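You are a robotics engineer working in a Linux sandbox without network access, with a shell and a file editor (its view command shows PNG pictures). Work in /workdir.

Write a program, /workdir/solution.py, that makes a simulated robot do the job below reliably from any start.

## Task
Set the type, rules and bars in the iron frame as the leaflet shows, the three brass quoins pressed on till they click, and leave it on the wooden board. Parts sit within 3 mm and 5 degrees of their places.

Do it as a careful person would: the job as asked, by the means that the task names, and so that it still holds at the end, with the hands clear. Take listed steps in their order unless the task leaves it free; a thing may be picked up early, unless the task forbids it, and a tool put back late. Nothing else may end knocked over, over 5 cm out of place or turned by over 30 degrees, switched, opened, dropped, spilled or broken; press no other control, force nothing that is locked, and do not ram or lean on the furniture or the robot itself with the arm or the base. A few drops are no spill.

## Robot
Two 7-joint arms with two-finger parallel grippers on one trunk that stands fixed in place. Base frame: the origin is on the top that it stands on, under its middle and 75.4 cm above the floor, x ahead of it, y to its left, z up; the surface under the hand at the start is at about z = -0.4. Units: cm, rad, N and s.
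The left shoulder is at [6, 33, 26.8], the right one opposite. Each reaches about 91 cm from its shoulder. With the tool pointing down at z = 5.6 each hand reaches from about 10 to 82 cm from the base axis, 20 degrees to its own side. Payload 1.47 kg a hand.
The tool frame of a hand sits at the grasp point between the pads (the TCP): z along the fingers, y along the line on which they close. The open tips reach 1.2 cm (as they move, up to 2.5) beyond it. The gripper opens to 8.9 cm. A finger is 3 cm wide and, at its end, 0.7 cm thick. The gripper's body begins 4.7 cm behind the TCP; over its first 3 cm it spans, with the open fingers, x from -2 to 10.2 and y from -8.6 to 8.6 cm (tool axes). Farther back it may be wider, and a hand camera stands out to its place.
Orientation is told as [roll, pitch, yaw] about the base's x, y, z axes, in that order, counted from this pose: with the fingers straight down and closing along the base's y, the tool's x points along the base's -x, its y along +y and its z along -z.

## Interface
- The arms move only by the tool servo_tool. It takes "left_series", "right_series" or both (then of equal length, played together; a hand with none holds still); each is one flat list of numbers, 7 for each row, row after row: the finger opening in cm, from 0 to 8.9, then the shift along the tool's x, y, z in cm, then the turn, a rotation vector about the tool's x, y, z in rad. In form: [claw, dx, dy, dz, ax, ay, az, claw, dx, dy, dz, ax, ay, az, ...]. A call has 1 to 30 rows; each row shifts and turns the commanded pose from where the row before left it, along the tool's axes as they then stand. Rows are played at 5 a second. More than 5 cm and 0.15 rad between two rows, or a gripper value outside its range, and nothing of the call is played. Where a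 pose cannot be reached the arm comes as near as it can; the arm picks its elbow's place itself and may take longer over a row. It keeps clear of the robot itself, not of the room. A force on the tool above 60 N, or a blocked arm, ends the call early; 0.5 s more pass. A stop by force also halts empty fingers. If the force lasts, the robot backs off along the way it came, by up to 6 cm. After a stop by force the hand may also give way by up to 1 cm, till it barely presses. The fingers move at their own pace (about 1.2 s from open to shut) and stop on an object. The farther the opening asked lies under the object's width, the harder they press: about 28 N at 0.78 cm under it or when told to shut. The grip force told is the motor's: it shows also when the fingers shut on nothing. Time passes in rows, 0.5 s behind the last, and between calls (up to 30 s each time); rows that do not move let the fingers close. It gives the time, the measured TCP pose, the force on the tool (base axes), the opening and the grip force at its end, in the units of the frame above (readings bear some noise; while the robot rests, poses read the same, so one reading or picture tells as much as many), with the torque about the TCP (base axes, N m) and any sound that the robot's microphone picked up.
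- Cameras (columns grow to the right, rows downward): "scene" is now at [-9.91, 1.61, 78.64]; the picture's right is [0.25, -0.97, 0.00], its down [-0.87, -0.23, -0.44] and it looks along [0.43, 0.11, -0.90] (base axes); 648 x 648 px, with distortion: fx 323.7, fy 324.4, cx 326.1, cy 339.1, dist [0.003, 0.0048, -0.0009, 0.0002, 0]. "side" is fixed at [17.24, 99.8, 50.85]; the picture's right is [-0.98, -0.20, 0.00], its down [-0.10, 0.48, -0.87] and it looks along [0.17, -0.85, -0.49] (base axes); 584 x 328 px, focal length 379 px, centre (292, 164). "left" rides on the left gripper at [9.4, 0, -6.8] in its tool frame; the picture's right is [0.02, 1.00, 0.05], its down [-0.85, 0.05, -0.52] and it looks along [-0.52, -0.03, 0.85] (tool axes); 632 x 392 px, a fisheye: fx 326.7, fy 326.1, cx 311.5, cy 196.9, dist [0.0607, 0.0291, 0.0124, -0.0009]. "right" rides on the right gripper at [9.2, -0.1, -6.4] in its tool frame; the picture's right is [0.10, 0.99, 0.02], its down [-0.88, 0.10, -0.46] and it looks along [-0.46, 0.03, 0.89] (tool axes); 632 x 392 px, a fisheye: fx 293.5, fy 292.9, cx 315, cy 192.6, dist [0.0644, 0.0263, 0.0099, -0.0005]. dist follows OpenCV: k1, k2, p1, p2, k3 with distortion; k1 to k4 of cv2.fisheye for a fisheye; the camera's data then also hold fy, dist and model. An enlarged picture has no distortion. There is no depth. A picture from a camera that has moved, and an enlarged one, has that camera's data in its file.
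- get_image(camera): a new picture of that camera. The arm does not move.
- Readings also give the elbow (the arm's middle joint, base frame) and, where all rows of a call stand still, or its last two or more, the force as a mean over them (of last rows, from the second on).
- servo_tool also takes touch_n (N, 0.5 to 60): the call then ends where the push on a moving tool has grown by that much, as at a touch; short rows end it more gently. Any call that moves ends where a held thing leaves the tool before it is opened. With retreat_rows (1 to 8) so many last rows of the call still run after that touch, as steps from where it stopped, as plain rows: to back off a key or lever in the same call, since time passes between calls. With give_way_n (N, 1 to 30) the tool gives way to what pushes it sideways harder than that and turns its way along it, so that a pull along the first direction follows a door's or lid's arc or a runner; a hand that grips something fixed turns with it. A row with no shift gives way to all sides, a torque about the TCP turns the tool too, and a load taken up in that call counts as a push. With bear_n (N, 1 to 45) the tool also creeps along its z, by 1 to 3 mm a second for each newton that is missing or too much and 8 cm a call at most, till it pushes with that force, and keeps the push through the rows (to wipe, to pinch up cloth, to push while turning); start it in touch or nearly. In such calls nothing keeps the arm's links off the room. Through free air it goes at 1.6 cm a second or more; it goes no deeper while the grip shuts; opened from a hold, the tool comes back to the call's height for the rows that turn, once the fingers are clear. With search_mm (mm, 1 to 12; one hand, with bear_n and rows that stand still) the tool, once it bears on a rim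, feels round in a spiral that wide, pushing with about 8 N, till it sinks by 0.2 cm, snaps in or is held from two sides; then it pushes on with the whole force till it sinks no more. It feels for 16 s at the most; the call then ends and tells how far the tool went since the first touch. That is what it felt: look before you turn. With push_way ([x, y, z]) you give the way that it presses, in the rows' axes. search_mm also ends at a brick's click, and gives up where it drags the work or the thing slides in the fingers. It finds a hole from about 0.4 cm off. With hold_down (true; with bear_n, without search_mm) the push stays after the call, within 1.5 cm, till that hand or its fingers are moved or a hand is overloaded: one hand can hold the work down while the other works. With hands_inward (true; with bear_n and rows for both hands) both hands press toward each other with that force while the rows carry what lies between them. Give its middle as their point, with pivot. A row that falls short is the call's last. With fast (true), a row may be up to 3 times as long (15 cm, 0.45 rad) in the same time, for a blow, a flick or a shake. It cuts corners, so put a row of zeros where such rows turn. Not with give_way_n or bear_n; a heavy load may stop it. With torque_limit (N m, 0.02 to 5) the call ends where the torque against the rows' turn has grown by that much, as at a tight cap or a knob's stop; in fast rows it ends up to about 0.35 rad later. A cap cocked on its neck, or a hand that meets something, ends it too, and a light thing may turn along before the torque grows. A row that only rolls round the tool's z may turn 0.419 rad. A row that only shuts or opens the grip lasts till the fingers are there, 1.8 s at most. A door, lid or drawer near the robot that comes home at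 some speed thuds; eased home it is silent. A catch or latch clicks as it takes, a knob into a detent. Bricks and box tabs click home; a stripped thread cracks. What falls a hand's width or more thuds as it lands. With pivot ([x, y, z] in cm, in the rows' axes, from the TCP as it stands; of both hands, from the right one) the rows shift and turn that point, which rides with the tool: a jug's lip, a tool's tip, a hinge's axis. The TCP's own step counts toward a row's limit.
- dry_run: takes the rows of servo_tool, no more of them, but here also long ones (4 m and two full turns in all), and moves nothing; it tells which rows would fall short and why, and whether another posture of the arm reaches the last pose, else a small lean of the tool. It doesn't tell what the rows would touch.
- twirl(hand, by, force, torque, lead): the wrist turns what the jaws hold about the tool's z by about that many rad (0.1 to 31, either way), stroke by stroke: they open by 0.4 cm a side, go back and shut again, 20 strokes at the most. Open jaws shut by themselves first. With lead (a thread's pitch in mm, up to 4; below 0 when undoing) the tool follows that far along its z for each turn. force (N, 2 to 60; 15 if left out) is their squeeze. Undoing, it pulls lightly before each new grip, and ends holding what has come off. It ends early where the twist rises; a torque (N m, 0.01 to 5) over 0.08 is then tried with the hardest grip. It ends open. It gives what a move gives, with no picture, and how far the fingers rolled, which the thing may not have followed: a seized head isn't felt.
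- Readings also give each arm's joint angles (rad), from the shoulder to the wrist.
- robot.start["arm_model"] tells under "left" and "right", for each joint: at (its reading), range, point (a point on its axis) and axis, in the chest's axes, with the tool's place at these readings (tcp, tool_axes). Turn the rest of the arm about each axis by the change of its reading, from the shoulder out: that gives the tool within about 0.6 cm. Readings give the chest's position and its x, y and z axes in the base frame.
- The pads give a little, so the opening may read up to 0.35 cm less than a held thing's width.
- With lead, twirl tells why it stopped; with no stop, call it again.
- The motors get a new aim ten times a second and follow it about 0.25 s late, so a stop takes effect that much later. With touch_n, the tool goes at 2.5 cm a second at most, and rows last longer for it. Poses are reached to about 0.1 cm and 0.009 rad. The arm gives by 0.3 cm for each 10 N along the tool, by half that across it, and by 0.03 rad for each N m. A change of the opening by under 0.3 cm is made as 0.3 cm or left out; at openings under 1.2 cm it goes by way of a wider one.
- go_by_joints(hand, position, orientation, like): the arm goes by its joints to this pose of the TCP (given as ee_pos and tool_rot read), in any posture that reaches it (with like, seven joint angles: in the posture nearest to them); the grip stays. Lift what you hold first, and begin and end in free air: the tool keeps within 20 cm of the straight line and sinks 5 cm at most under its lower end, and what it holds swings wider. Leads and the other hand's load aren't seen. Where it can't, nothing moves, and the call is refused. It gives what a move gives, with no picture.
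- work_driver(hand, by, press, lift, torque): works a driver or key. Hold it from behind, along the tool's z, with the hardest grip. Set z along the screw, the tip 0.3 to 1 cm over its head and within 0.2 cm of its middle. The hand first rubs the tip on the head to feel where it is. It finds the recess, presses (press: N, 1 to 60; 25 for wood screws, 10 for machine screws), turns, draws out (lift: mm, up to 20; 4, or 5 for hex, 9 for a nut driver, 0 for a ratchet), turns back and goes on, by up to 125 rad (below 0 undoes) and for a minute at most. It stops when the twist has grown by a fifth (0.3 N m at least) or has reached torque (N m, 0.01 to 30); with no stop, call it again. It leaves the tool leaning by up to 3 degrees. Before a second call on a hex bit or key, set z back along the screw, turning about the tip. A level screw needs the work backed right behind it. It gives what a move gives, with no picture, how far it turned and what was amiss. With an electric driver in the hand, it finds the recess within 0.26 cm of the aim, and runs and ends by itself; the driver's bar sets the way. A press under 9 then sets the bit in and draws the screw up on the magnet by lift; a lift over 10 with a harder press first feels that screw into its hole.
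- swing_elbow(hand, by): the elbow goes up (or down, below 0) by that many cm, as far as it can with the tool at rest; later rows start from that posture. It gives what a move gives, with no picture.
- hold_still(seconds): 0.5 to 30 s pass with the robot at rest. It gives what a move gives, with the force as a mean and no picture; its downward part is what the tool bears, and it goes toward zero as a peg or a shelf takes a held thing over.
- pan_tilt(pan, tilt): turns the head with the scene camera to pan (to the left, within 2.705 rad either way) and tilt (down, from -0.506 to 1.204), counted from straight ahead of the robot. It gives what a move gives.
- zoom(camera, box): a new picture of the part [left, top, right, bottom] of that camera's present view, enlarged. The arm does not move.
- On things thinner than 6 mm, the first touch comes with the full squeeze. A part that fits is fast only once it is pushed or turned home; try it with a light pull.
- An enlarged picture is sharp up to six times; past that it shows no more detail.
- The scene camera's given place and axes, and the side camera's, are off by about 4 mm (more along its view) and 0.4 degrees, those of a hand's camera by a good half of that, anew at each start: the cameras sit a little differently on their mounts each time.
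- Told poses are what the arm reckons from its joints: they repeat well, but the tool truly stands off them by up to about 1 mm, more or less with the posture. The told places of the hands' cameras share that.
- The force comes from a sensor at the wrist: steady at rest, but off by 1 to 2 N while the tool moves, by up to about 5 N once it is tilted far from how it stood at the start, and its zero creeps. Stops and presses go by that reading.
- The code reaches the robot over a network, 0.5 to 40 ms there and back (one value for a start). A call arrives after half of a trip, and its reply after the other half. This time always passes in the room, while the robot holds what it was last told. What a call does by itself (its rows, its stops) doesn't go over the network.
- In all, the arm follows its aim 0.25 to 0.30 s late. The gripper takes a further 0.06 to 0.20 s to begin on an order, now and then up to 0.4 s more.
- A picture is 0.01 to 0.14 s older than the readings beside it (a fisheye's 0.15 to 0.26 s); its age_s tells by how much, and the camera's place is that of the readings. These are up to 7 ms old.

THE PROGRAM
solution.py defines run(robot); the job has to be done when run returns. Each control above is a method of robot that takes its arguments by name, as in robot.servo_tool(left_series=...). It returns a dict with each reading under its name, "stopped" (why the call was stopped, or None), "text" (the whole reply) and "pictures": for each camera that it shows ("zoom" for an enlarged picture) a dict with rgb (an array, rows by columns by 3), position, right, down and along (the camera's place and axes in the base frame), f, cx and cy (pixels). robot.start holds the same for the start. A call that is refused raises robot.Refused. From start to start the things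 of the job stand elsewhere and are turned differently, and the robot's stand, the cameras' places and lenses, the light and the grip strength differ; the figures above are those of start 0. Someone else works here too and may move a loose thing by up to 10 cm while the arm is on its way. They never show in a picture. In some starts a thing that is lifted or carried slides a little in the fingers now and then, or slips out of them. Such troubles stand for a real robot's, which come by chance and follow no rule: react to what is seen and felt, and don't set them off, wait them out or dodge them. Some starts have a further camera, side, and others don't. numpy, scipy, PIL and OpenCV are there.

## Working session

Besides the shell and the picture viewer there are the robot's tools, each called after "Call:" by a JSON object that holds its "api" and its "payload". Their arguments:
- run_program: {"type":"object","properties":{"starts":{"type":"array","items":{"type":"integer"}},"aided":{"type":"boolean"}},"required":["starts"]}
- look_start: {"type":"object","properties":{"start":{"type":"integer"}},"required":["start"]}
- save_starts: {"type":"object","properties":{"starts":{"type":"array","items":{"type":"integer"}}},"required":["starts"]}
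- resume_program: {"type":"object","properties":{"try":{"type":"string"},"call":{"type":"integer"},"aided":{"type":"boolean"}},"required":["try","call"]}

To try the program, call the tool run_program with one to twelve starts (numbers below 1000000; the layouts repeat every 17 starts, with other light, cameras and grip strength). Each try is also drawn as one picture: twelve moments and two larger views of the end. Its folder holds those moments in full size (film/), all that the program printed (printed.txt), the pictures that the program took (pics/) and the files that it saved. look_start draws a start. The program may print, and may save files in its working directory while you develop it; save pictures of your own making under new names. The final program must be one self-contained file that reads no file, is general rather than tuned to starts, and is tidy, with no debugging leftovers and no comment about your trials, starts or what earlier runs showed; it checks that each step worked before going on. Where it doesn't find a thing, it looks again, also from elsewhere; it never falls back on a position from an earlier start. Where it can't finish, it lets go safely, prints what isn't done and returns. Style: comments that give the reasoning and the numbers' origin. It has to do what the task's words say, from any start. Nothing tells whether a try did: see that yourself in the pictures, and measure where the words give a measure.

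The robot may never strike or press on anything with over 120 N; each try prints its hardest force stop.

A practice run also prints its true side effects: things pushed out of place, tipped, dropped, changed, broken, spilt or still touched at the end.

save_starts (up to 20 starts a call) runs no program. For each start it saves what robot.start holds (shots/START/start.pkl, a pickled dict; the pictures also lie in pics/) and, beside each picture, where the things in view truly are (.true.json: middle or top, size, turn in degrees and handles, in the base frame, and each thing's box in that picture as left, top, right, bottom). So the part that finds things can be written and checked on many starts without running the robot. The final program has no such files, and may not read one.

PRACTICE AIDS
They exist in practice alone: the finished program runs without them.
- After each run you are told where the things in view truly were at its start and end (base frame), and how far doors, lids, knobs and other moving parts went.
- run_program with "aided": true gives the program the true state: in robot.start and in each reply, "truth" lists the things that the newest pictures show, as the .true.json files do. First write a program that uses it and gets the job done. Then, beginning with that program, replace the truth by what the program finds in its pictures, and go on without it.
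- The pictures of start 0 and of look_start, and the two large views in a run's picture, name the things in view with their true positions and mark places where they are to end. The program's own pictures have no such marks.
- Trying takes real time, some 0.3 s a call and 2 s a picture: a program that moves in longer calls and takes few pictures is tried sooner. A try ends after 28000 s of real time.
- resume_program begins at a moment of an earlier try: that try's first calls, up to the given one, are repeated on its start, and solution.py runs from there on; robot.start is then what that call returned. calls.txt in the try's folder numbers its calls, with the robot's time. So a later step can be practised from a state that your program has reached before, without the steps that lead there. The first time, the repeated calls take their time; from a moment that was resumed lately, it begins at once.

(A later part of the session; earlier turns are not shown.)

```bash
cd /workdir && cat src/c_vision.py
```

```text
# ---------------------------------------------------------------- seeing
# Pictures are kept as logarithms, so that neither exposure nor colour cast
# changes the step across an edge.

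EDGE_STEP = 0.035       # the slope per pixel that counts as half an edge
# Brightness, warmth and redness.  Hue counts for more: the bars are as bright as the board.
TONES = np.float32([[1 / 3, 1 / 3, 1 / 3], [.8, 0, -.8], [1.4, -2.8, 1.4]]).T
# Weights of red, green and blue that make a step from wood to ink about as large as that.
# The letters are glossy: darker than the wood as a rule, but greyer or brighter where they glare.
INK = {"dark": np.float32([[-.42, -.16, .06], [-1, 0, .8], [-.4, 0, .6]]).T,
       "red": np.float32([[.9, -1.5, .6]]).T}

SURE, LIKELY = 0.64, 0.42       # scores for finding a thing anew, and again where it was expected


class View:
    """A picture with its camera's geometry; `blocks` are solids known to be in the way."""

    def __init__(self, picture, blocks=()):
        self.picture, self.blocks = picture, list(blocks)
        self.log = np.log(cv2.GaussianBlur(np.float32(picture["rgb"]), (0, 0), 0.7) + 20)
        self.correct(np.zeros(6))

    def correct(self, error):
        """Allow for the camera's error on its mount: a shift and a turn, in its own axes."""
        axes = np.array([self.picture[k] for k in ("right", "down", "along")], float).T
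        self.eye = np.array(self.picture["position"], float) + axes @ error[:3]
        self.axes = axes @ turn(error[3:])

    def project(self, points):
        return to_pixels(self.picture, (points - self.eye) @ self.axes)

    def covers(self, points, margin=3):
        pixels = self.project(points)
        limit = np.array(self.log.shape[1::-1]) - 1 - margin
        return ((pixels > margin) & (pixels < limit)).all(-1)

    def sees(self, points, blocks=()):
        seen = self.covers(points)
        for block in [*self.blocks, *blocks]:
            seen &= ~block.hides(self.eye, points)
        return seen

    def sample(self, pixels):
        return cv2.remap(self.log, np.float32(pixels), None, cv2.INTER_LINEAR,
                         borderMode=cv2.BORDER_REPLICATE)

    def colours(self, points):
        return self.sample(self.project(points)[None])[0]

    def scale(self, point):
        """Pixels per cm at that point."""
        return self.picture["f"] / np.linalg.norm(point - self.eye)


def to_pixels(camera, points):
    """Project points given in the camera's axes; enlarged pictures have no distortion."""
    flat = points[..., :2] / np.maximum(points[..., 2:], 1e-3)
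    if camera.get("model") == "fisheye":
        radius = np.maximum(np.linalg.norm(flat, axis=-1, keepdims=True), 1e-9)
        angle = np.arctan(radius)
        flat = flat * angle * np.polyval([*camera["dist"][::-1], 1], angle ** 2) / radius
    focal = (camera["f"], camera.get("fy", camera["f"]))
    return flat * focal + (camera["cx"] - 0.5, camera["cy"] - 0.5)


class Plan:
    """A square of a view, redrawn as seen from straight above at the height of `middle`."""
    CELL = 0.125

    def __init__(self, view, middle, half):
        self.view, self.middle = view, np.array(middle, float)
        self.n = fft.next_fast_len(int(2 * half / self.CELL))
        steps = (np.arange(self.n) - self.n // 2) * self.CELL
        self.grid = self.middle + np.stack([*np.meshgrid(steps, steps), np.zeros((self.n,) * 2)], -1)
        image = cv2.GaussianBlur(view.sample(view.project(self.grid)), (0, 0), 0.6)
        dx, dy = (cv2.Sobel(image, -1, a, 1 - a, scale=1 / 8) for a in (1, 0))
        self.slope = (dx + 1j * dy) * view.covers(self.grid)[..., None]
        self.spectra = {}

    def spectrum(self, ink):
        """Edge directions as complex numbers; doubled in angle where their sign is unknown."""
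        if ink not in self.spectra:
            if ink:
                slope = self.slope @ INK[ink][:, :2].mean(1)
                field = slope / np.hypot(abs(slope), 1.5 * EDGE_STEP)
            else:
                power = (abs(self.slope) ** 2).mean(-1)
                nearby = cv2.blur(power, (5, 5))
                field = (self.slope ** 2).mean(-1) / (np.maximum(power, 1.5 * nearby)
                                                      + (0.7 * EDGE_STEP) ** 2)
            self.spectra[ink] = fft.fft2(np.complex64(field))
        return self.spectra[ink]

    def match(self, shape, pose):
        """How well the shape's upper edges fit, for every shift of the pose across the plan."""
        eye, box = self.view.eye, shape.box(pose)
        _, up, high = box.upper_face()
        points, ways, marked = shape.edges(pose, eye)
        upper = ((points - box.middle) @ up > high / 2 - 0.6) & (abs(ways @ up) < 0.5)
        if not shape.period and abs(pose[2, 2]) < 0.7:
            upper[:] = True     # a round thing that lies has no upper edges
        points, ways, marked = points[upper], ways[upper], marked[upper]
        ways = unit(ways - (points - eye) * ways[:, 2:] / (points[:, 2:] - eye[2]))
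        points = eye + (points - eye) * (self.middle[2] - eye[2]) / (points[:, 2:] - eye[2])
        cells = np.rint((points - self.middle)[:, :2] / self.CELL).astype(int) % self.n
        inward = 1j * (ways[:, 0] + 1j * ways[:, 1])
        total = 0
        for ink, chosen, values in ((None, ~marked, inward ** 2), (shape.ink, marked, inward)):
            if chosen.any():
                stencil = np.zeros((self.n, self.n), np.complex64)
                np.add.at(stencil, (cells[chosen, 1], cells[chosen, 0]), values[chosen])
                total = total + self.spectrum(ink) * fft.fft2(stencil).conj()
        return fft.ifft2(total).real / len(points)


def resting(shape, axes, x, y, level):
    """The pose with these axes in which the shape's middle is over x, y and it lies on `level`."""
    box = shape.box(make_pose(axes=axes))
    return make_pose((x - box.middle[0], y - box.middle[1], level - box.foot), axes)


def guesses(views, shape, spot, reach, plans, lie=np.eye(3), yaws=None, most=4):
    """Likely poses, with rough scores, within `reach` of a spot at the height of the shape's foot."""
    box = shape.box(resting(shape, lie, *spot))
    _, up, high = box.upper_face()
    radius = np.linalg.norm((box.corners() - box.middle)[:, :2], axis=1).max()
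    key = (round(box.middle[2] + up[2] * high / 2, 2), 3 * np.ceil(radius / 3))
    if key not in plans:
        plans[key] = [Plan(view, (spot[0], spot[1], key[0]), reach + key[1] + 0.3) for view in views]
    if yaws is None:
        # Steps in which the shape's farthest point moves by 3 mm.
        period = shape.period if abs(lie[2, 2]) > 0.99 else 2 * PI
        yaws = np.linspace(0, period, max(1, int(period * radius / 0.3)), endpoint=False)
    poses = [resting(shape, turn(Z * yaw) @ lie, *spot) for yaw in yaws]
    shifts = plans[key][0].grid - plans[key][0].middle
    top, which = np.zeros(shifts.shape[:2], np.float32), np.zeros(shifts.shape[:2], int)
    for k, pose in enumerate(poses):
        score = sum(plan.match(shape, pose) for plan in plans[key]) / len(views)
        which[score > top] = k
        top = np.maximum(top, score)
    peaks = (top == cv2.dilate(top, np.ones((7, 7)))) & (top > 0.3 / len(views))
    peaks = map(tuple, np.argwhere(peaks & (abs(shifts).max(-1) <= reach)))
    return [(shifted(poses[which[cell]], shifts[cell]), top[cell])
            for cell in sorted(peaks, key=lambda cell: -top[cell])[:most]]


def trace(view, shape, pose, reach, blocks=(), fewest=12):
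    """Look across each visible edge point for the edge in the picture, up to `reach` pixels off.

    Gives the points, their normals in the picture, the offsets found (pixels), how
    sure each edge is (0 to 1), which are marked, and the share of the shape in sight.
    """
    points, ways, marked = shape.edges(pose, view.eye)
    seen = view.sees(points, blocks)
    if seen.sum() < fewest:
        return None
    points, ways, marked = points[seen], ways[seen], marked[seen]
    pixels = view.project(points)
    along = unit(view.project(points + 0.01 * ways) - pixels)
    across = np.c_[along[:, 1], -along[:, 0]]
    offsets = np.arange(-np.ceil(2 * reach) - 3, np.ceil(2 * reach) + 4) / 2
    line = pixels[:, None] + offsets[:, None] * across[:, None]
    before, middle, after = (view.sample(line + k * along[:, None]) for k in (-1.5, 0, 1.5))
    profile = (before + middle + after) / 3
    slope, askew = (profile[:, 4:] - profile[:, :-4]) / 2, (after - before)[:, 2:-2] / 3
    strength = np.linalg.norm(slope @ TONES, axis=-1) - np.linalg.norm(askew @ TONES, axis=-1)
    if marked.any():
        ink = INK[shape.ink]
        strength[marked] = (slope[marked] @ ink - abs(askew[marked] @ ink)).max(-1)
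    strength /= EDGE_STEP
    left, here, right, offsets = strength[:, :-2], strength[:, 1:-1], strength[:, 2:], offsets[3:-3]
    crest = np.where((here >= left) & (here > right), np.maximum(here, 0), 0)
    pick = np.arange(len(points)), (crest ** 0.5 * np.exp(-(offsets / reach) ** 2)).argmax(1)
    bend = np.minimum(left + right - 2 * here, -1e-6)[pick]
    found = offsets[pick[1]] + np.clip(0.25 * (left - right)[pick] / bend, -0.25, 0.25)
    sure = crest[pick] ** 2 / (crest[pick] ** 2 + 0.5)
    return points, across, found, sure, marked, seen.mean()


def pixel_slopes(view, points, across):
    """How many pixels each point moves across its edge per cm along the base's axes."""
    pixels = view.project(points)
    return np.stack([((view.project(points + 0.01 * way) - pixels) * across).sum(1) / 0.01
                     for way in (X, Y, Z)], 1)


# The motions that a fit may use, each a shift and a turn.
ANY_WAY = np.eye(6)
FLAT, ANY_HEIGHT = ANY_WAY[[0, 1, 5]], ANY_WAY[[0, 1, 2, 5]]


def refine(views, shape, pose, free=FLAT, blocks=(), reaches=(.22, .15, .1, .08)):
    """Draw the pose onto the edges in the views by the motions listed in `free`."""
    if not shape.period:
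        spin = np.r_[0, 0, 0, pose[:3, 2]]
        free = free - np.outer(free @ spin, spin)
    for reach in reaches:
        middle = shape.box(pose).middle
        normal, wanted = 0.1 * np.eye(len(free)), np.zeros(len(free))
        for view in views:
            pixels = max(1.3, reach * view.scale(middle))
            traced = trace(view, shape, pose, pixels, blocks)
            if traced:
                points, across, found, sure, marked, _ = traced
                slopes = pixel_slopes(view, points, across)
                slopes = np.c_[slopes, np.cross(points - middle, slopes)] @ free.T
                weighted = slopes.T * sure * (1 + marked) / (1 + (1.5 * found / pixels) ** 2)
                normal += weighted @ slopes
                wanted += weighted @ found
        step = np.linalg.solve(normal, wanted) @ free
        pose = make_pose(middle + step[:3], turn(step[3:])) @ shifted(pose, -middle)
    return pose


def right_colour(view, shape, pose, blocks):
    """Whether the faces in sight have roughly the colour of the shape's stuff."""
    if shape.period:
        box = Box(pose, shape.size * (-.5, -.5, 0), (*shape.size[:2] / 2, min(shape.size[2], BODY)))
        pairs = np.array(list(itertools.product(np.linspace(-.8, .8, 6), repeat=2)))
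        spots = np.zeros((0, 3))
        for axis, sign in itertools.product(range(3), (-1, 1)):
            face = box.middle + (np.insert(pairs, axis, sign, 1) * box.half) @ box.axes.T
            spots = np.r_[spots, face[unit(view.eye - face) @ box.axes[:, axis] * sign > 0.2]]
    else:
        spots = apply(pose, list(itertools.product((-.4, 0, .4), (-.4, 0, .4), (.8, 1.6, 2.4, 3))))
    spots = spots[view.sees(spots, blocks)]
    if shape.stuff == "iron" or len(spots) < 5:
        return True
    red, green, blue = view.colours(spots).T
    # Iron and paper are grey, give or take 0.1 of colour cast; wood and brass are well beyond that.
    if shape.stuff == "hardwood":
        return np.percentile(red - green, 70) > 0.09
    return np.percentile(red - blue, 85) > 0.2


def judge(view, shape, pose, blocks=()):
    """From 0 to 1: how well the view bears out the shape at that pose."""
    reach = max(1.3, 0.08 * view.scale(pose[:3, 3]))
    traced = trace(view, shape, pose, reach, blocks)
    if not traced or not right_colour(view, shape, pose, blocks):
        return 0.0
    points, _, found, sure, marked, in_sight = traced
    support = sure / (1 + (found / reach) ** 4)
    overall = np.mean([support[group].mean() for group in (marked, ~marked) if group.sum() > 5])
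    # A thing that fits along its sides but lacks an end is a piece of something else.
    local = apply(inverse(pose), points)[:, :2] / shape.size[:2]
    side = np.c_[local, -local].argmax(1)
    weakest = min(support[side == k].mean() for k in range(4) if (side == k).sum() > 2)
    return (0.75 * overall + 0.25 * weakest) * min(1.0, 0.6 + 0.7 * in_sight)


def in_sight(view, shape, pose, blocks=()):
    """The share of the shape's edges that the view would show."""
    return view.sees(shape.edges(pose, view.eye)[0], blocks).mean()


def fit_ends(view, shape, pose, blocks=()):
    """The long edges of a rule or bar fit anywhere along it; slide it to where its ends fit."""
    if shape.size[0] < 5 * shape.size[1]:
        return pose
    ends = Shape(shape.size, shape.stuff, shape.ink)
    ends.rows = shape.rows[abs(shape.rows[:, 3]) < 0.5]
    reach = max(1.3, 0.08 * view.scale(pose[:3, 3]))

    def evidence(shift):
        traced = trace(view, ends, pose @ flat_pose(shift, 0, 0), reach, blocks, fewest=4)
        if not traced:
            return -abs(shift)
        _, _, found, sure, marked, _ = traced
        return (sure ** 2 / (1 + (found / reach) ** 2) - 0.2) @ (1 + 3 * marked) - 0.4 * abs(shift)

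    return pose @ flat_pose(max(np.linspace(-3, 3, 61), key=evidence), 0, 0)


def fit(view, shape, start, blocks=(), free=FLAT):
    """The pose near `start` that suits the view, and its score."""
    poses = [refine([view], shape, start, free, blocks)]
    slid = fit_ends(view, shape, poses[0], blocks)
    if mismatch(poses[0], slid)[0] > 0.05:
        poses.append(refine([view], shape, slid, free, blocks, reaches=(.1, .08)))
    return best((pose, judge(view, shape, pose, blocks)) for pose in poses)


def best(fits):
    """Of (thing, score) pairs, the one with the highest score."""
    return max(fits, key=lambda found: found[1], default=(None, 0.0))


def relocate(view, shape, pose, reach, blocks=(), free=FLAT, possible=lambda pose: True):
    """The best possible fit, and its score, within `reach` and a few degrees of a known pose."""
    box = shape.box(pose)
    spot = (*box.middle[:2], box.foot)
    yaws = np.arange(-3, 4) * 0.25 / box.half.max() if shape.period else [0]
    starts = [(pose, 0)] + guesses([view], shape, spot, reach, {}, pose[:3, :3], yaws, most=3)
    fits = [fit(view, shape, start, blocks, free) for start, _ in starts]
    return best([(pose, 0.0)] + [found for found in fits if possible(found[0])])


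def find_height(view, shape, pose, blocks=()):
    """Like relocate, for a camera that may be off by some 2 cm in any direction."""
    return best(relocate(view, shape, shifted(pose, Z * rise), 3, blocks, ANY_HEIGHT)
                for rise in np.linspace(-2.1, 2.1, 15))


def swivelled(shape, pose, axes):
    """The pose turned about the shape's middle by a rotation in the shape's own axes."""
    middle = Z * shape.size[2] / 2
    return pose @ make_pose(middle - axes @ middle, axes)


def find_fallen(views, shape, spot, reach, levels, surroundings, possible):
    """The pose and score of a part that may lie on any face, lean, or rest on other things."""
    def settle(start, reaches):
        blocks = surroundings(start)
        pose = refine(views, shape, start, ANY_WAY, blocks, reaches)
        scores = [judge(view, shape, pose, blocks) for view in views]
        return pose, possible(pose) * np.sort(scores) @ (0.2, 0.4, 0.4)   # one view may be poor

    def leading(fits, count):
        chosen = []
        for pose, _ in sorted(fits, key=lambda found: -found[1]):
            if len(chosen) < count and possible(pose) and all(
                    mismatch(pose, other) @ np.array([1, 4]) > 0.9 for other in chosen):
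                chosen.append(pose)
        return chosen

    slender = shape.size[0] > 5
    ways = [X] if slender or not shape.period else [X, -X, Y, -Y]
    lies = [turn(way * angle) for way in ways for angle in (0.55, PI / 2)] + [np.eye(3), turn(X * PI)]
    fits = []
    for lie in lies[:-1] if slender else lies:
        starts = [guess for level in levels
                  for guess in guesses(views, shape, (*spot[:2], level), reach, {}, lie, most=10)]
        fits += [settle(start, (.4, .3, .2, .12)) for start in leading(starts, 10)]
    tilts = [turn(np.array([x, y / (1 + 3 * slender), 0])) for x in (-.3, 0, .3) for y in (-.3, 0, .3)]
    faces = Rotation.create_group("O").as_matrix()
    for turns, rises, count in ((tilts, (-.4, 0, .4), 12), (faces, [0], 4), (tilts, (-.2, .2), 4)):
        fits += [settle(shifted(swivelled(shape, pose, axes), Z * rise), (.35, .25, .17, .12, .08))
                 for pose in leading(fits, count) for axes in turns for rise in rises]
        if slender:
            fits += [settle(fit_ends(view, shape, pose, surroundings(pose)), (.12, .08))
                     for pose in leading(fits, count) for view in views]
    return best(fits)


def likeness(view, kind, pose, blocks):
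    """The correlation between a letter's inked area and the colours on the block's top."""
    width, outlines = TYPE[kind]
    spots = list(itertools.product(np.linspace(-.47, .47, 20) * width, np.linspace(-2, 2, 28)))
    inked = sum(np.array([cv2.pointPolygonTest(np.float32(outline), spot, False) > 0
                          for spot in spots]) for outline in outlines) % 2
    points = apply(pose, np.c_[spots, np.full(len(spots), (BODY + TYPE_HIGH) / 2)])
    seen = view.sees(points, blocks)
    if seen.sum() < 50:
        return 0.0
    colours, inked = view.colours(points[seen]) @ INK[SHAPES[kind].ink], inked[seen]
    return max(unit((colours - colours.mean(0)).T) @ unit(inked - inked.mean()))


def read_letter(view, pose, blocks):
    """Which letter stands there, and which way round: all of them are tried on the block."""
    readings = []
    for kind in TYPE:
        shape = SHAPES[kind]
        for yaw in np.arange(0, shape.period - 1, PI):
            found, score = fit(view, shape, pose @ flat_pose(0, 0, 0, yaw), blocks)
            readings.append(((kind, found), score + 2 * likeness(view, kind, found, blocks)))
    return best(readings)[0]


def calibrate(views, pose, shift):
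    """Fit a hand camera's mounting error and the frame's pose together; gives both and a score.

    The views look from different sides, so an error of the mount moves the frame
    differently in each.  The frame's height has to be known, by touch; the rest of
    `pose` is as the first view shows it, and `shift` is a first guess at the error.
    """
    shape, error = SHAPES["frame"], np.r_[shift, np.zeros(3)]
    pose = shifted(pose, views[0].axes @ shift * (1, 1, 0))
    prior = np.r_[0, 0, 0, [0.25 ** -2] * 3, [0.005 ** -2] * 3]    # told: some 2.5 mm, 0.25 degrees
    for reach in (.45, .3, .2, .15, .1, .1):
        normal, wanted = np.diag(prior + 1e-3), -prior * np.r_[0, 0, 0, error]
        for view in views:
            view.correct(error)
            pixels = max(1.5, reach * view.scale(pose[:3, 3]))
            points, across, found, sure, _, _ = trace(view, shape, pose, pixels)
            slopes = pixel_slopes(view, points, across)
            slopes = np.c_[slopes[:, :2], np.cross(points - pose[:3, 3], slopes)[:, 2],
                           -slopes @ view.axes, -np.cross(points - view.eye, slopes) @ view.axes]
            # The points of one picture share the arm's error, so ten count as one.
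            weighted = slopes.T * 0.1 * sure / (1 + (2 * found / pixels) ** 2)
            normal += weighted @ slopes
            wanted += weighted @ found
        step = np.linalg.solve(normal, wanted)
        pose = flat_pose(*(pose[:2, 3] + step[:2]), pose[2, 3], yaw_of(pose) + step[2])
        error += step[3:]
    return (error, pose), min(judge(view, shape, pose) for view in views)
```

```bash
cd /workdir && cat src/d_arm.py
```

```text
# ---------------------------------------------------------------- the arms

WIDE = 8.9
HIGH = 14.0     # a height of the TCP at which a hand, even a loaded one, is 5 cm over all parts
DOWN = np.diag([-1.0, 1.0, -1.0])       # the tool's axes at zero roll, pitch and yaw
SHOULDERS = {"left": np.array([6.0, 33.0]), "right": np.array([6.0, -33.0])}
# A finger is a plate with a rib on its back that starts a little above the tip.
FINGER_HALF, PLATE, RIB_HALF, RIB, RIB_START = 1.5, 0.68, 0.8, 1.25, 0.78


def tip_reach(opening):
    """How far the tips stand beyond the TCP: they swing on 5.47 cm links, from 1.2 to 2.5."""
    return 2.5 - 5.47 + np.sqrt(5.47 ** 2 - (opening / 2 - 0.9) ** 2)


def tool_axes(heading, lean=0.0):
    """Fingers down at this yaw; a lean above 0 raises the camera's side of the hand."""
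    return turn(Z * heading) @ DOWN @ turn(Y * lean)


def heading_of(pose):
    return np.arctan2(-pose[0, 1], pose[1, 1])


def finger_boxes(pose, opening, closed=None, grow=0.0):
    """The room that the fingers take between the openings `closed` and `opening`."""
    closed = opening if closed is None else closed
    inner, outer, tip = closed / 2 - grow, opening / 2 + grow, tip_reach(closed) + grow
    return [Box(pose, (-half - grow, side * inner, tip - 4.5),
                (half + grow, side * (outer + thick), tip - start))
            for half, thick, start in ((FINGER_HALF, PLATE, 0), (RIB_HALF, RIB, RIB_START))
            for side in (-1, 1)]


def palm_boxes(pose, opening):
    """The fingers' linkages, the gripper's body and the camera."""
    knuckle = tip_reach(opening) - 4.0
    links = [Box(pose, (-1.4, side * (opening / 2 - 0.2), -9),
                 (1.4, side * (opening / 2 + out), knuckle - back))
             for out, back in ((1.8, 0), (4.2, 1.2)) for side in (-1, 1)]
    return links + [Box(pose, (-3.8, -5.2, -18), (3.2, 5.2, -4.7)),
                    Box(pose, (7.6, -2, -9.5), (11, 2, -5.6))]


class Arm:
    """One arm.  `aim` follows the pose that the robot was last told, from which rows count."""

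    def __init__(self, robot, name):
        self.robot, self.name, self.shoulder = robot, name, SHOULDERS[name]
        self.side = np.sign(self.shoulder[1])
        self.reply = robot.start
        self.aim, self.claw, self.clicks = self.pose, WIDE, 0
        model = robot.start["arm_model"][name]
        self.wrist_sense = -np.sign(np.dot(model["axis"][6], np.array(model["tool_axes"])[2]))
        self.lens = robot.start["pictures"][name]
        axes = np.array([self.lens[k] for k in ("right", "down", "along")]).T
        self.mount = inverse(self.pose) @ make_pose(self.lens["position"], axes)
        self.camera_error = np.zeros(6)
        self.level = None       # the board's height as this arm feels it
        self.fixtures = []      # tall things to keep clear of on the way
        self.mishaps = []       # poses at which the present step went wrong

    @property
    def pose(self):
        axes = Rotation.from_euler("xyz", self.reply[self.name + "_tool_rot"]).as_matrix()
        return make_pose(self.reply[self.name + "_ee_pos"], axes @ DOWN)

    @property
    def opening(self):
        return self.reply[self.name + "_grip_width"]

    @property
    def force(self):
        return np.array(self.reply[self.name + "_wrist_force"])

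    @property
    def joints(self):
        return self.reply[self.name + "_joint angles"]

    def rows(self, goals, claw, step, spin):
        rows, start = [], self.aim
        for goal, length in zip(goals, np.broadcast_to(step, len(goals))):
            shift = goal[:3, 3] - start[:3, 3]
            twist = Rotation.from_matrix(start[:3, :3].T @ goal[:3, :3]).as_rotvec()
            n = int(np.ceil(max(np.linalg.norm(shift) / length, np.linalg.norm(twist) / spin, 0.1)))
            for k in range(n):
                axes = start[:3, :3] @ turn(twist * k / n)
                rows.append([claw, *(shift @ axes / n), *(twist / n)])
            start = goal
        return rows

    def series(self, rows):
        return {self.name + "_series": [float(value) for row in rows for value in row]}

    def play(self, rows, **options):
        """Play the rows, listening for a catch to take; False if something stopped them."""
        for k in range(0, len(rows), 30):
            self.reply = self.robot.servo_tool(**self.series(rows[k:k + 30]), **options)
            self.clicks += bool(re.search("heard:.*(snap|click)", self.reply["text"]))
            if self.reply["stopped"]:
                return False
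        return True

    def move(self, *goals, claw=None, step=4.0, rest=0, **options):
        """Go through the poses in straight lines, `step` cm a row; True if the tool got there."""
        self.claw = self.claw if claw is None else float(np.clip(claw, 0, WIDE))
        rows = self.rows(goals, self.claw, step, 0.145) + [[self.claw] + [0] * 6] * rest
        goal = goals[-1] if goals else self.aim
        played = self.play(rows, **options)
        miss = inverse(goal) @ self.pose
        twist = Rotation.from_matrix(miss[:3, :3]).as_rotvec()
        if not played or np.linalg.norm(miss[:3, 3]) > 0.4 or np.linalg.norm(twist) > 0.04:
            self.aim = self.pose
            return False
        # Each arrival is off by a chance half millimetre; only a lasting offset is taken over.
        self.aim = goal @ make_pose(0.3 * miss[:3, 3], turn(0.3 * twist)) if goals else goal
        return True

    def rise(self, by, **options):
        return self.move(shifted(self.aim, Z * by), step=1.2, **options)

    def press(self, most):
        """From a touch, bear down ever harder till it clicks or the force is reached; then ease off.

        Under load the arm gives outward, by about 1 cm to 25 N, so each step also
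        yields to the sideways force.  A step adds 8 N at the most.
        """
        start, zero, clicks = self.aim, self.force, self.clicks
        for _ in range(20):
            goal = shifted(self.aim, (*(self.force - zero)[:2] / 25, -0.24))
            if not self.play(self.rows([goal], self.claw, 0.2, 1)):
                self.aim = self.pose
                return
            self.aim = goal
            if self.clicks > clicks or (self.force - zero)[2] > most or self.pose[2, 3] < start[2, 3] - 0.7:
                break
        self.move(start, step=0.6)

    def grip(self, opening):
        self.move(claw=opening, rest=1)

    def holds(self, width):
        # The pads give, so the opening reads up to 0.35 cm short.
        return -0.45 < self.opening - width < 0.2

    def polar(self, pose):
        """Bearing and distance from the shoulder, and the wrist's winding from 0 to 2 pi.

        The last joint's two ends both lie where the camera is on the shoulder's side.
        """
        x, y = pose[:2, 3] - self.shoulder
        bearing = np.arctan2(y, x)
        return np.array([bearing, np.hypot(x, y), (heading_of(pose) - bearing) % (2 * PI)])

    def effort(self, *poses):
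        """A price for visiting the poses.

        It counts reach, turning, nearing the wrist's ends, and doing again what just failed.
        """
        _, radii, windings = np.transpose([self.polar(pose) for pose in (self.aim, *poses)])
        repeats = [mismatch(*pair) for pair in itertools.product(poses, self.mishaps)]
        return (radii[1] / 10 + 0.15 * abs(np.diff(windings)).sum()
                + 4 * np.maximum(abs(windings[1:] - PI) - 2.7, 0).sum()
                + 2 * sum(distance < 8 and angle < 0.6 for distance, angle in repeats))

    def turning_spot(self, position):
        """The nearest place at which the hand can turn right round.

        The camera sweeps 11 cm about the tool, 6 cm above the TCP, and the arm's
        own base leaves it room from some 24 cm off the shoulder's axis.
        """
        steps = np.mgrid[-25:26, -25:26, :1].reshape(3, -1).T
        spots = position + steps
        free = np.linalg.norm(spots[:, :2] - self.shoulder, axis=1) > 24
        free &= (steps[:, 0] >= 0) | (spots[:, 0] > self.shoulder[0])
        for box in self.fixtures:
            free &= box.distance(spots + 6 * Z) > 12.5
        return spots[np.argmin(np.linalg.norm(steps, axis=1) + 99 * ~free)]

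    def route(self, goal, height):
        """Poses up to `height`, round the arm's base and down, turning the way the wrist allows."""
        up, over = (shifted(pose, Z * max(0, height - pose[2, 3])) for pose in (self.aim, goal))
        start, end = self.polar(up), self.polar(over)
        wrist = PI + self.wrist_sense * self.joints[6]
        start[2] = wrist + wrap(start[2] - wrist)
        if abs(start[2] + wrap(end[2] - start[2]) - PI) < PI + 0.15:
            end[2] = start[2] + wrap(end[2] - start[2])
        tilts = [turn(-Z * heading_of(pose)) @ pose[:3, :3] for pose in (up, over)]
        twist = Rotation.from_matrix(tilts[0].T @ tilts[1]).as_rotvec()
        swing, _, wind = end - start
        poses = [self.aim, up]
        if mismatch(up, over)[0] > 8 or abs(swing + wind) > 0.3:
            n = int(np.ceil(max(abs(swing), abs(swing + wind), 0.1) / 0.42))
            for share in np.linspace(0, 1, n + 1):
                bearing, radius, winding = start + (end - start) * share
                x, y = self.shoulder + radius * np.array([np.cos(bearing), np.sin(bearing)])
                spot = np.array([x, y, np.interp(share, (0, 1), (up[2, 3], over[2, 3]))])
                axes = turn(Z * (bearing + winding)) @ tilts[0] @ turn(twist * share)
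                poses.append(make_pose(self.turning_spot(spot), axes))
        poses += [over, goal]
        return [pose for last, pose in zip(poses, poses[1:]) if sum(mismatch(last, pose)) > 1e-3]

    def unwind(self, pose):
        """Go by the joints to a free spot over the pose, with the arm in one upright plane.

        The first and third joint wind up against each other as the arm folds and
        stretches, till one is at its end.  The tool may sink by 5 cm on this way.
        """
        self.rise(max(0, HIGH - self.aim[2, 3]))
        self.move(make_pose(self.turning_spot(self.aim[:3, 3]), self.aim[:3, :3]), step=2.5)
        pose = make_pose(self.turning_spot(np.r_[pose[:2, 3], max(pose[2, 3], HIGH)]), pose[:3, :3])
        bearing, _, winding = self.polar(pose)
        plain = [-self.side * bearing, 0, 0, 2.4, 0, 0.9, self.wrist_sense * (winding - PI)]
        try:
            self.reply = self.robot.go_by_joints(
                hand=self.name, position=pose[:3, 3].tolist(), like=np.array(plain).tolist(),
                orientation=Rotation.from_matrix(pose[:3, :3] @ DOWN).as_euler("xyz").tolist())
        except self.robot.Refused:
            return
        self.aim = self.pose

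    def limber_up(self, goal):
        """Unwind before a long way, on which a wound arm winds up further; else only if need be."""
        if abs(self.joints[2]) > (0.6 if mismatch(self.aim, goal)[0] > 12 else 1.35):
            self.unwind(self.aim)

    def travel(self, goal, height, claw=None, step=4.0):
        """Go to the goal by way of that height; True if the tool got there."""
        self.limber_up(goal)
        # Two rows of rest, because a picture is up to a quarter second older than the readings.
        arrived = self.move(*self.route(goal, height), claw=claw, step=step, rest=2)
        if not arrived and not self.reply["stopped"]:
            self.unwind(goal)
            arrived = self.move(*self.route(goal, height), step=step, rest=2)
        return arrived

    def reaches(self, pose):
        """Whether the arm could come down to the pose from where it is."""
        self.limber_up(pose)
        try:
            rows = self.rows(self.route(pose, pose[2, 3] + 6), 5, 99, 9)
            return "fall short" not in self.robot.dry_run(**self.series(rows))["text"]
        except self.robot.Refused:
            return False

    def park(self, bearing=0.7):
        """Stand off to the arm's own side."""
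        x, y = self.shoulder + 32 * np.array([np.cos(bearing), self.side * np.sin(bearing)])
        goal = make_pose((x, y, 26), tool_axes(self.side * (bearing + PI / 2)))
        if np.linalg.norm(goal - self.pose) > 0.5:
            self.travel(goal, HIGH)

    def outline(self):
        return finger_boxes(self.pose, self.opening, grow=0.12) + palm_boxes(self.pose, self.opening)

    def look(self, box=None):
        """A view from the hand's camera; with `box`, that part of it enlarged."""
        if box is None:
            picture = self.robot.get_image(camera=self.name)["pictures"][self.name]
        else:
            picture = self.robot.zoom(camera=self.name, box=box)["pictures"]["zoom"]
        view = View(picture, self.outline())
        view.correct(self.camera_error)
        return view
```

```bash
cd /workdir && cat src/e_bench.py
```

```text
# ---------------------------------------------------------------- what lies where

class Trouble(Exception):
    """A step did not work; the message says what was seen or felt."""


class Hemmed(Trouble):
    """The fingers have no room beside a part."""


class Part:
    """A part, with its pose in the base frame or, once it is set, in the frame's axes."""

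    def __init__(self, kind, pose):
        self.kind, self.shape, self.pose = kind, SHAPES[kind], pose

    def box(self, grow=0.0):
        return self.shape.box(self.pose, grow)


def leaflet():
    """The parts at their places in the frame, in the order of the leaflet's steps 2 to 10."""
    places, down = [], 0.0

    def put(kind, right, down, yaw=0.0):
        places.append(Part(kind, flat_pose(CORNER[0] + right, CORNER[1] - down, BED, yaw)))

    for line in ("rule", "star,N,E,P,O,star", "rule", "O,I,D,U,T,S", "rule"):
        right = 0.0
        for kind in line.split(","):
            width, depth, _ = SHAPES[kind].size
            put(kind, right + width / 2, down + depth / 2)
            right += width
        down += depth
    half = SHAPES["long bar"].size[1] / 2
    put("long bar", right / 2, down + half)
    put("short bar", right + half, down / 2, PI / 2)
    return places + [Part("quoin", flat_pose(x, y, BED)) for x, y in PINS]


PLACES = leaflet()


class Bench:
    """Keeps track of the frame, the loose parts and the parts that are set."""

    def __init__(self, robot):
        self.robot = robot
        self.arms = [Arm(robot, name) for name in SHOULDERS]
        self.frame, self.board, self.fixtures = None, None, []
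        self.level = 0.5        # the board's top, good to 1 cm until it has been felt
        self.head_error = np.zeros(3)
        self.loose, self.set = [], []

    # -- solids

    def frame_boxes(self):
        x, y, top = np.array(FRAME_SIZE) * (0.5, 0.5, 1)
        walls = [Box(self.frame, (s * x, s * y, 0), (s * a, s * b, top))
                 for a, b in ((-x, y - WALL), (x - WALL, -y)) for s in (-1, 1)]
        return walls + [Box(self.frame, (a - PIN_RADIUS, b - PIN_RADIUS, 0),
                            (a + PIN_RADIUS, b + PIN_RADIUS, BED + PIN_HIGH)) for a, b in PINS]

    def contents(self, frame, grow=0.0):
        return [part.shape.box(frame @ part.pose, grow) for part in self.set]

    def solids(self, near, within, but=None, grow=0.0):
        """The pieces of the frame and the parts, except `but`, that lie around a point."""
        parts = self.loose + self.set
        boxes = [part.box(grow) for part in self.loose] + self.contents(self.frame, grow)
        boxes = [box for box, part in zip(boxes, parts) if part is not but] + self.frame_boxes()
        return [box for box in boxes if box.distance(near) < within]

    def in_the_way(self, part, pose):
        """What may hide some of a part at that pose from a camera."""
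        box = part.shape.box(pose)
        return [other for other in self.solids(box.middle, 12, part, -0.12) if other.gap(box) < 3]

    def in_frame(self, point):
        return (abs(apply(inverse(self.frame), point)[:2]) < abs(CORNER)).all()

    def floors(self, point):
        """The heights over the board at which a thing there may stand."""
        if self.in_frame(point):
            return np.array([BED])
        well_on = (abs(apply(inverse(self.board), point)[:2]) < BOARD_HALF - 2).all()
        return np.array([0] if well_on else [0, -BOARD_THICK])

    def make_way(self, arm):
        for other in self.arms:
            if other is not arm:
                other.park()

    def nearest_arm(self, point):
        arm = min(self.arms, key=lambda arm: np.linalg.norm(point[:2] - arm.shoulder))
        self.make_way(arm)
        return arm

    # -- searching; each view comes with the spots in it to search, and how far around them

    def head_views(self):
        for arm in self.arms:
            arm.park(0.15)      # turned farther out, a shoulder would hide the board from the head
        self.robot.pan_tilt(pan=0.0, tilt=1.15)
        head, views = View(self.robot.get_image(camera="scene")["pictures"]["scene"]), []
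        for middle in (0, 38, -38):
            # Enlarged to 56 cm a side, a picture has about ten pixels to the cm.
            corners = head.project(np.array([(x, middle + y, 2) for x in (-3, 53) for y in (-27, 27)]))
            box = np.clip([corners.min(0), corners.max(0)], 0, head.log.shape[1::-1])
            picture = self.robot.zoom(camera="scene", box=box.ravel().tolist())["pictures"]["zoom"]
            views.append((View(picture), [(x, middle + y) for x in (12, 38) for y in (-11, 11)], 13))
        return views

    def hand_views(self):
        """The arms' bases hide what lies behind them, so the hands look back from outside."""
        for bearing in (0.45, -0.35, 1.2, -1.1):
            for arm in self.arms:
                out = turn(Z * arm.side * bearing) @ X
                self.make_way(arm)
                arm.travel(make_pose((*(arm.shoulder + 27 * out[:2]), 26),
                                     tool_axes(arm.side * bearing + PI)), 20, WIDE)
                rows, columns = arm.lens["rgb"].shape[:2]
                view = arm.look([0.2 * columns, 0.0, 0.8 * columns, 0.6 * rows])
                yield view, [arm.shoulder + (far * out + aside * np.cross(Z, out))[:2]
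                             for far in (13, 30) for aside in (-9, 9)], 11

    def find_frame(self, views):
        shape = SHAPES["frame"]
        for view, spots, reach in itertools.chain(views, self.hand_views()):
            starts = [pose @ flat_pose(0, 0, 0, yaw) for spot in spots for yaw in (0, PI)
                      for pose, _ in guesses([view], shape, (*spot, self.level), reach, {}, most=2)]
            pose, score = best(relocate(view, shape, pose, 1, self.contents(pose, 0.1))
                               for pose in starts)
            if score > 0.3:
                pose, score = find_height(view, shape, pose, self.contents(pose, 0.1))
            if score > 0.55:
                return pose
        raise Trouble("the iron frame is nowhere to be seen")

    def missing(self):
        return Counter(p.kind for p in PLACES) - Counter(p.kind for p in self.loose + self.set)

    def has_room(self, part):
        """Whether a part could lie there; what shows behind the board is print on the leaflet."""
        box = part.box()
        x, y, _ = apply(inverse(self.board), box.middle)
        return (y < 16 or abs(x) > 27) and least_gap([box], self.solids(box.middle, 9, part)) > -0.45

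    def discover(self, view, spots, reach):
        """Search a view for upright parts that are not accounted for."""
        found = []
        for spot in spots:
            plans = {}
            for kind in self.missing():
                for pose, _ in guesses([view], SHAPES[kind], (*spot, self.level), reach, plans, most=6):
                    part = Part(kind, pose)
                    if self.has_room(part):
                        blocks = self.in_the_way(part, pose)
                        part.pose, score = fit(view, part.shape, pose, blocks)
                        found.append((score, part, blocks))
        # A bar fits on a rule, and the short bar on the long one: the richer shape goes first.
        found.sort(key=lambda f: -f[0] - 0.12 * bool(f[1].shape.ink) - 0.015 * f[1].shape.size[0])
        for score, part, blocks in found:
            if score > SURE and self.has_room(part):
                if part.kind in TYPE:
                    part = Part(*read_letter(view, part.pose, blocks))
                if part.kind in self.missing():
                    self.loose.append(part)

    def survey(self, views):
        """Find the frame and all loose parts afresh, beginning with these views from the head."""
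        seen = self.find_frame(views)
        # The head's camera may be a centimetre off; the frame, as the hands saw it, tells how.
        distance, angle = mismatch(seen, self.frame)
        if distance < 2.5 and angle < 0.04:
            self.head_error = (self.frame - seen)[:3, 3]
        else:
            self.frame = shifted(seen, self.head_error)
        for view, _, _ in views:
            view.eye += self.head_error
        self.loose = []
        for view, spots, reach in itertools.chain(views, self.hand_views()):
            self.discover(view, spots, reach)
            if not self.missing():
                break

    # -- looking closely

    def follow_frame(self, arm, view):
        """Measure the frame anew in a hand's view.

        Where only one of its ends shows, it also fits a wall's thickness off,
        so a jump has to fit far better than staying.
        """
        shape, pose = SHAPES["frame"], shifted(self.frame, Z * (arm.level - self.frame[2, 3]))
        blocks = [part.box(0.1) for part in self.loose if part.box().gap(shape.box(pose)) < 3]
        blocks += self.contents(pose, 0.1)
        near, far = (relocate(view, shape, pose, reach, blocks) for reach in (0.4, 2))
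        pose, score = far if far[1] > near[1] + 0.2 else near
        if score < 0.3:
            raise Trouble("the frame is not where it was")
        self.frame = pose

    def measure(self, arm, view, part, reach=1.3):
        """Measure a loose part anew in a hand's view; False if it is not there."""
        blocks, box = self.in_the_way(part, part.pose), part.box()
        fixed = [other for other in self.contents(self.frame) + self.frame_boxes() if other.gap(box) < 3]
        pose, score = best(relocate(view, part.shape, shifted(part.pose, Z * rise), reach, blocks,
                                    possible=lambda p: least_gap([part.shape.box(p)], fixed) > -0.3)
                           for rise in arm.level + self.floors(box.middle) - box.foot)
        if score > LIKELY:
            part.pose = pose
        return score > LIKELY

    def inspect(self, arm, part):
        """Look at a loose part and what lies round it."""
        view = arm.look()
        if not self.measure(arm, view, part):
            raise Trouble(f"the {part.kind} is not where it was")
        if part.kind in TYPE:
            kind, part.pose = read_letter(view, part.pose, self.in_the_way(part, part.pose))
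            if kind != part.kind:
                raise Trouble(f"what was taken for the {part.kind} is the {kind}")
        for other in self.loose:
            if (other is not part and other.box().gap(part.box()) < 3.5
                    and in_sight(view, other.shape, other.pose) > 0.7):
                self.measure(arm, view, other)

    def look_around(self, spot):
        """Views of a spot from three sides."""
        arm, views = self.nearest_arm(spot), []
        stand = make_pose(arm.turning_spot(np.r_[spot[:2], HIGH]))
        for winding in sorted((PI - 2, PI, PI + 2), reverse=bool(arm.polar(arm.aim)[2] > PI)):
            arm.travel(make_pose(stand[:3, 3], tool_axes(arm.polar(stand)[0] + winding)), HIGH, WIDE)
            views.append(arm.look())
        return arm, views

    # -- getting ready

    def calibrate_arm(self, arm):
        """Feel the frame's floor, then look at the frame from four sides to true the camera."""
        shape = SHAPES["frame"]

        def look_from(quarter, height, aside):
            axes = tool_axes(yaw_of(self.frame) + PI / 2 + arm.side * quarter * PI / 2)
            arm.travel(make_pose(self.frame[:3, 3] + axes @ (2.5, aside, -height), axes), 10, WIDE)
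            return arm.look()

        self.make_way(arm)
        views = [look_from(0.4, 17, 0)]
        pose, score = find_height(views[0], shape, self.frame)
        if score < LIKELY:
            raise Trouble("the frame is not where it was seen")
        self.frame = pose
        floor = make_pose(apply(pose, (0, 0, BED + tip_reach(2))), arm.aim[:3, :3])
        arm.move(shifted(floor, Z * 3), claw=2, step=2.5)
        if arm.move(shifted(floor, Z), shifted(floor, -1.5 * Z), step=(0.45, 0.12), touch_n=3):
            raise Trouble("the frame's floor was not felt")
        level = arm.pose[2, 3] - tip_reach(2) - BED
        arm.move(shifted(floor, Z * 5))
        if abs(level - pose[2, 3]) > 1.3:
            raise Trouble("the frame's floor is not at the height at which it was seen")
        self.level = arm.level = self.frame[2, 3] = level
        views += [look_from(*stand) for stand in ((1, 12, 4), (2, 9, -4), (2, 16, 5), (3, 12, 3))]
        if min(in_sight(view, shape, self.frame) for view in views) < 0.2:
            raise Trouble("the hand cannot look at the frame from all sides")
        result, score = best(calibrate(views, self.frame, shift)
                             for shift in itertools.product(np.linspace(-0.5, 0.5, 5), repeat=3))
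        if score < 0.5:
            raise Trouble("the views of the frame do not agree")
        arm.camera_error, self.frame = result

    def get_ready(self):
        views = self.head_views()
        self.frame = self.find_frame(views)
        # The frame is laid out 2 cm short of the middle of the 82 x 30 cm board, and the leaflet
        # leans back behind that.  The other fixtures are the head's pole and its foot.
        self.board = self.frame @ flat_pose(0, 2, 0)
        self.fixtures = [
            Box(self.board @ make_pose((0, 16.5, 0), turn(-X * 0.25)), (-27, 0, -2), (27, 9, 32)),
            Box(np.eye(4), (-9, -3, 7), (7, 3, 30)), Box(np.eye(4), (-7, -5.5, -2), (5.5, 5.5, 9))]
        for arm in self.arms:
            arm.fixtures = self.fixtures
            for tries_left in (2, 1, 0):
                try:
                    self.calibrate_arm(arm)
                    break
                except Trouble:
                    if not tries_left:
                        raise
                    views = self.head_views()
                    self.frame = self.find_frame(views)
        self.board[2, 3] = self.level
        self.survey(views)
```

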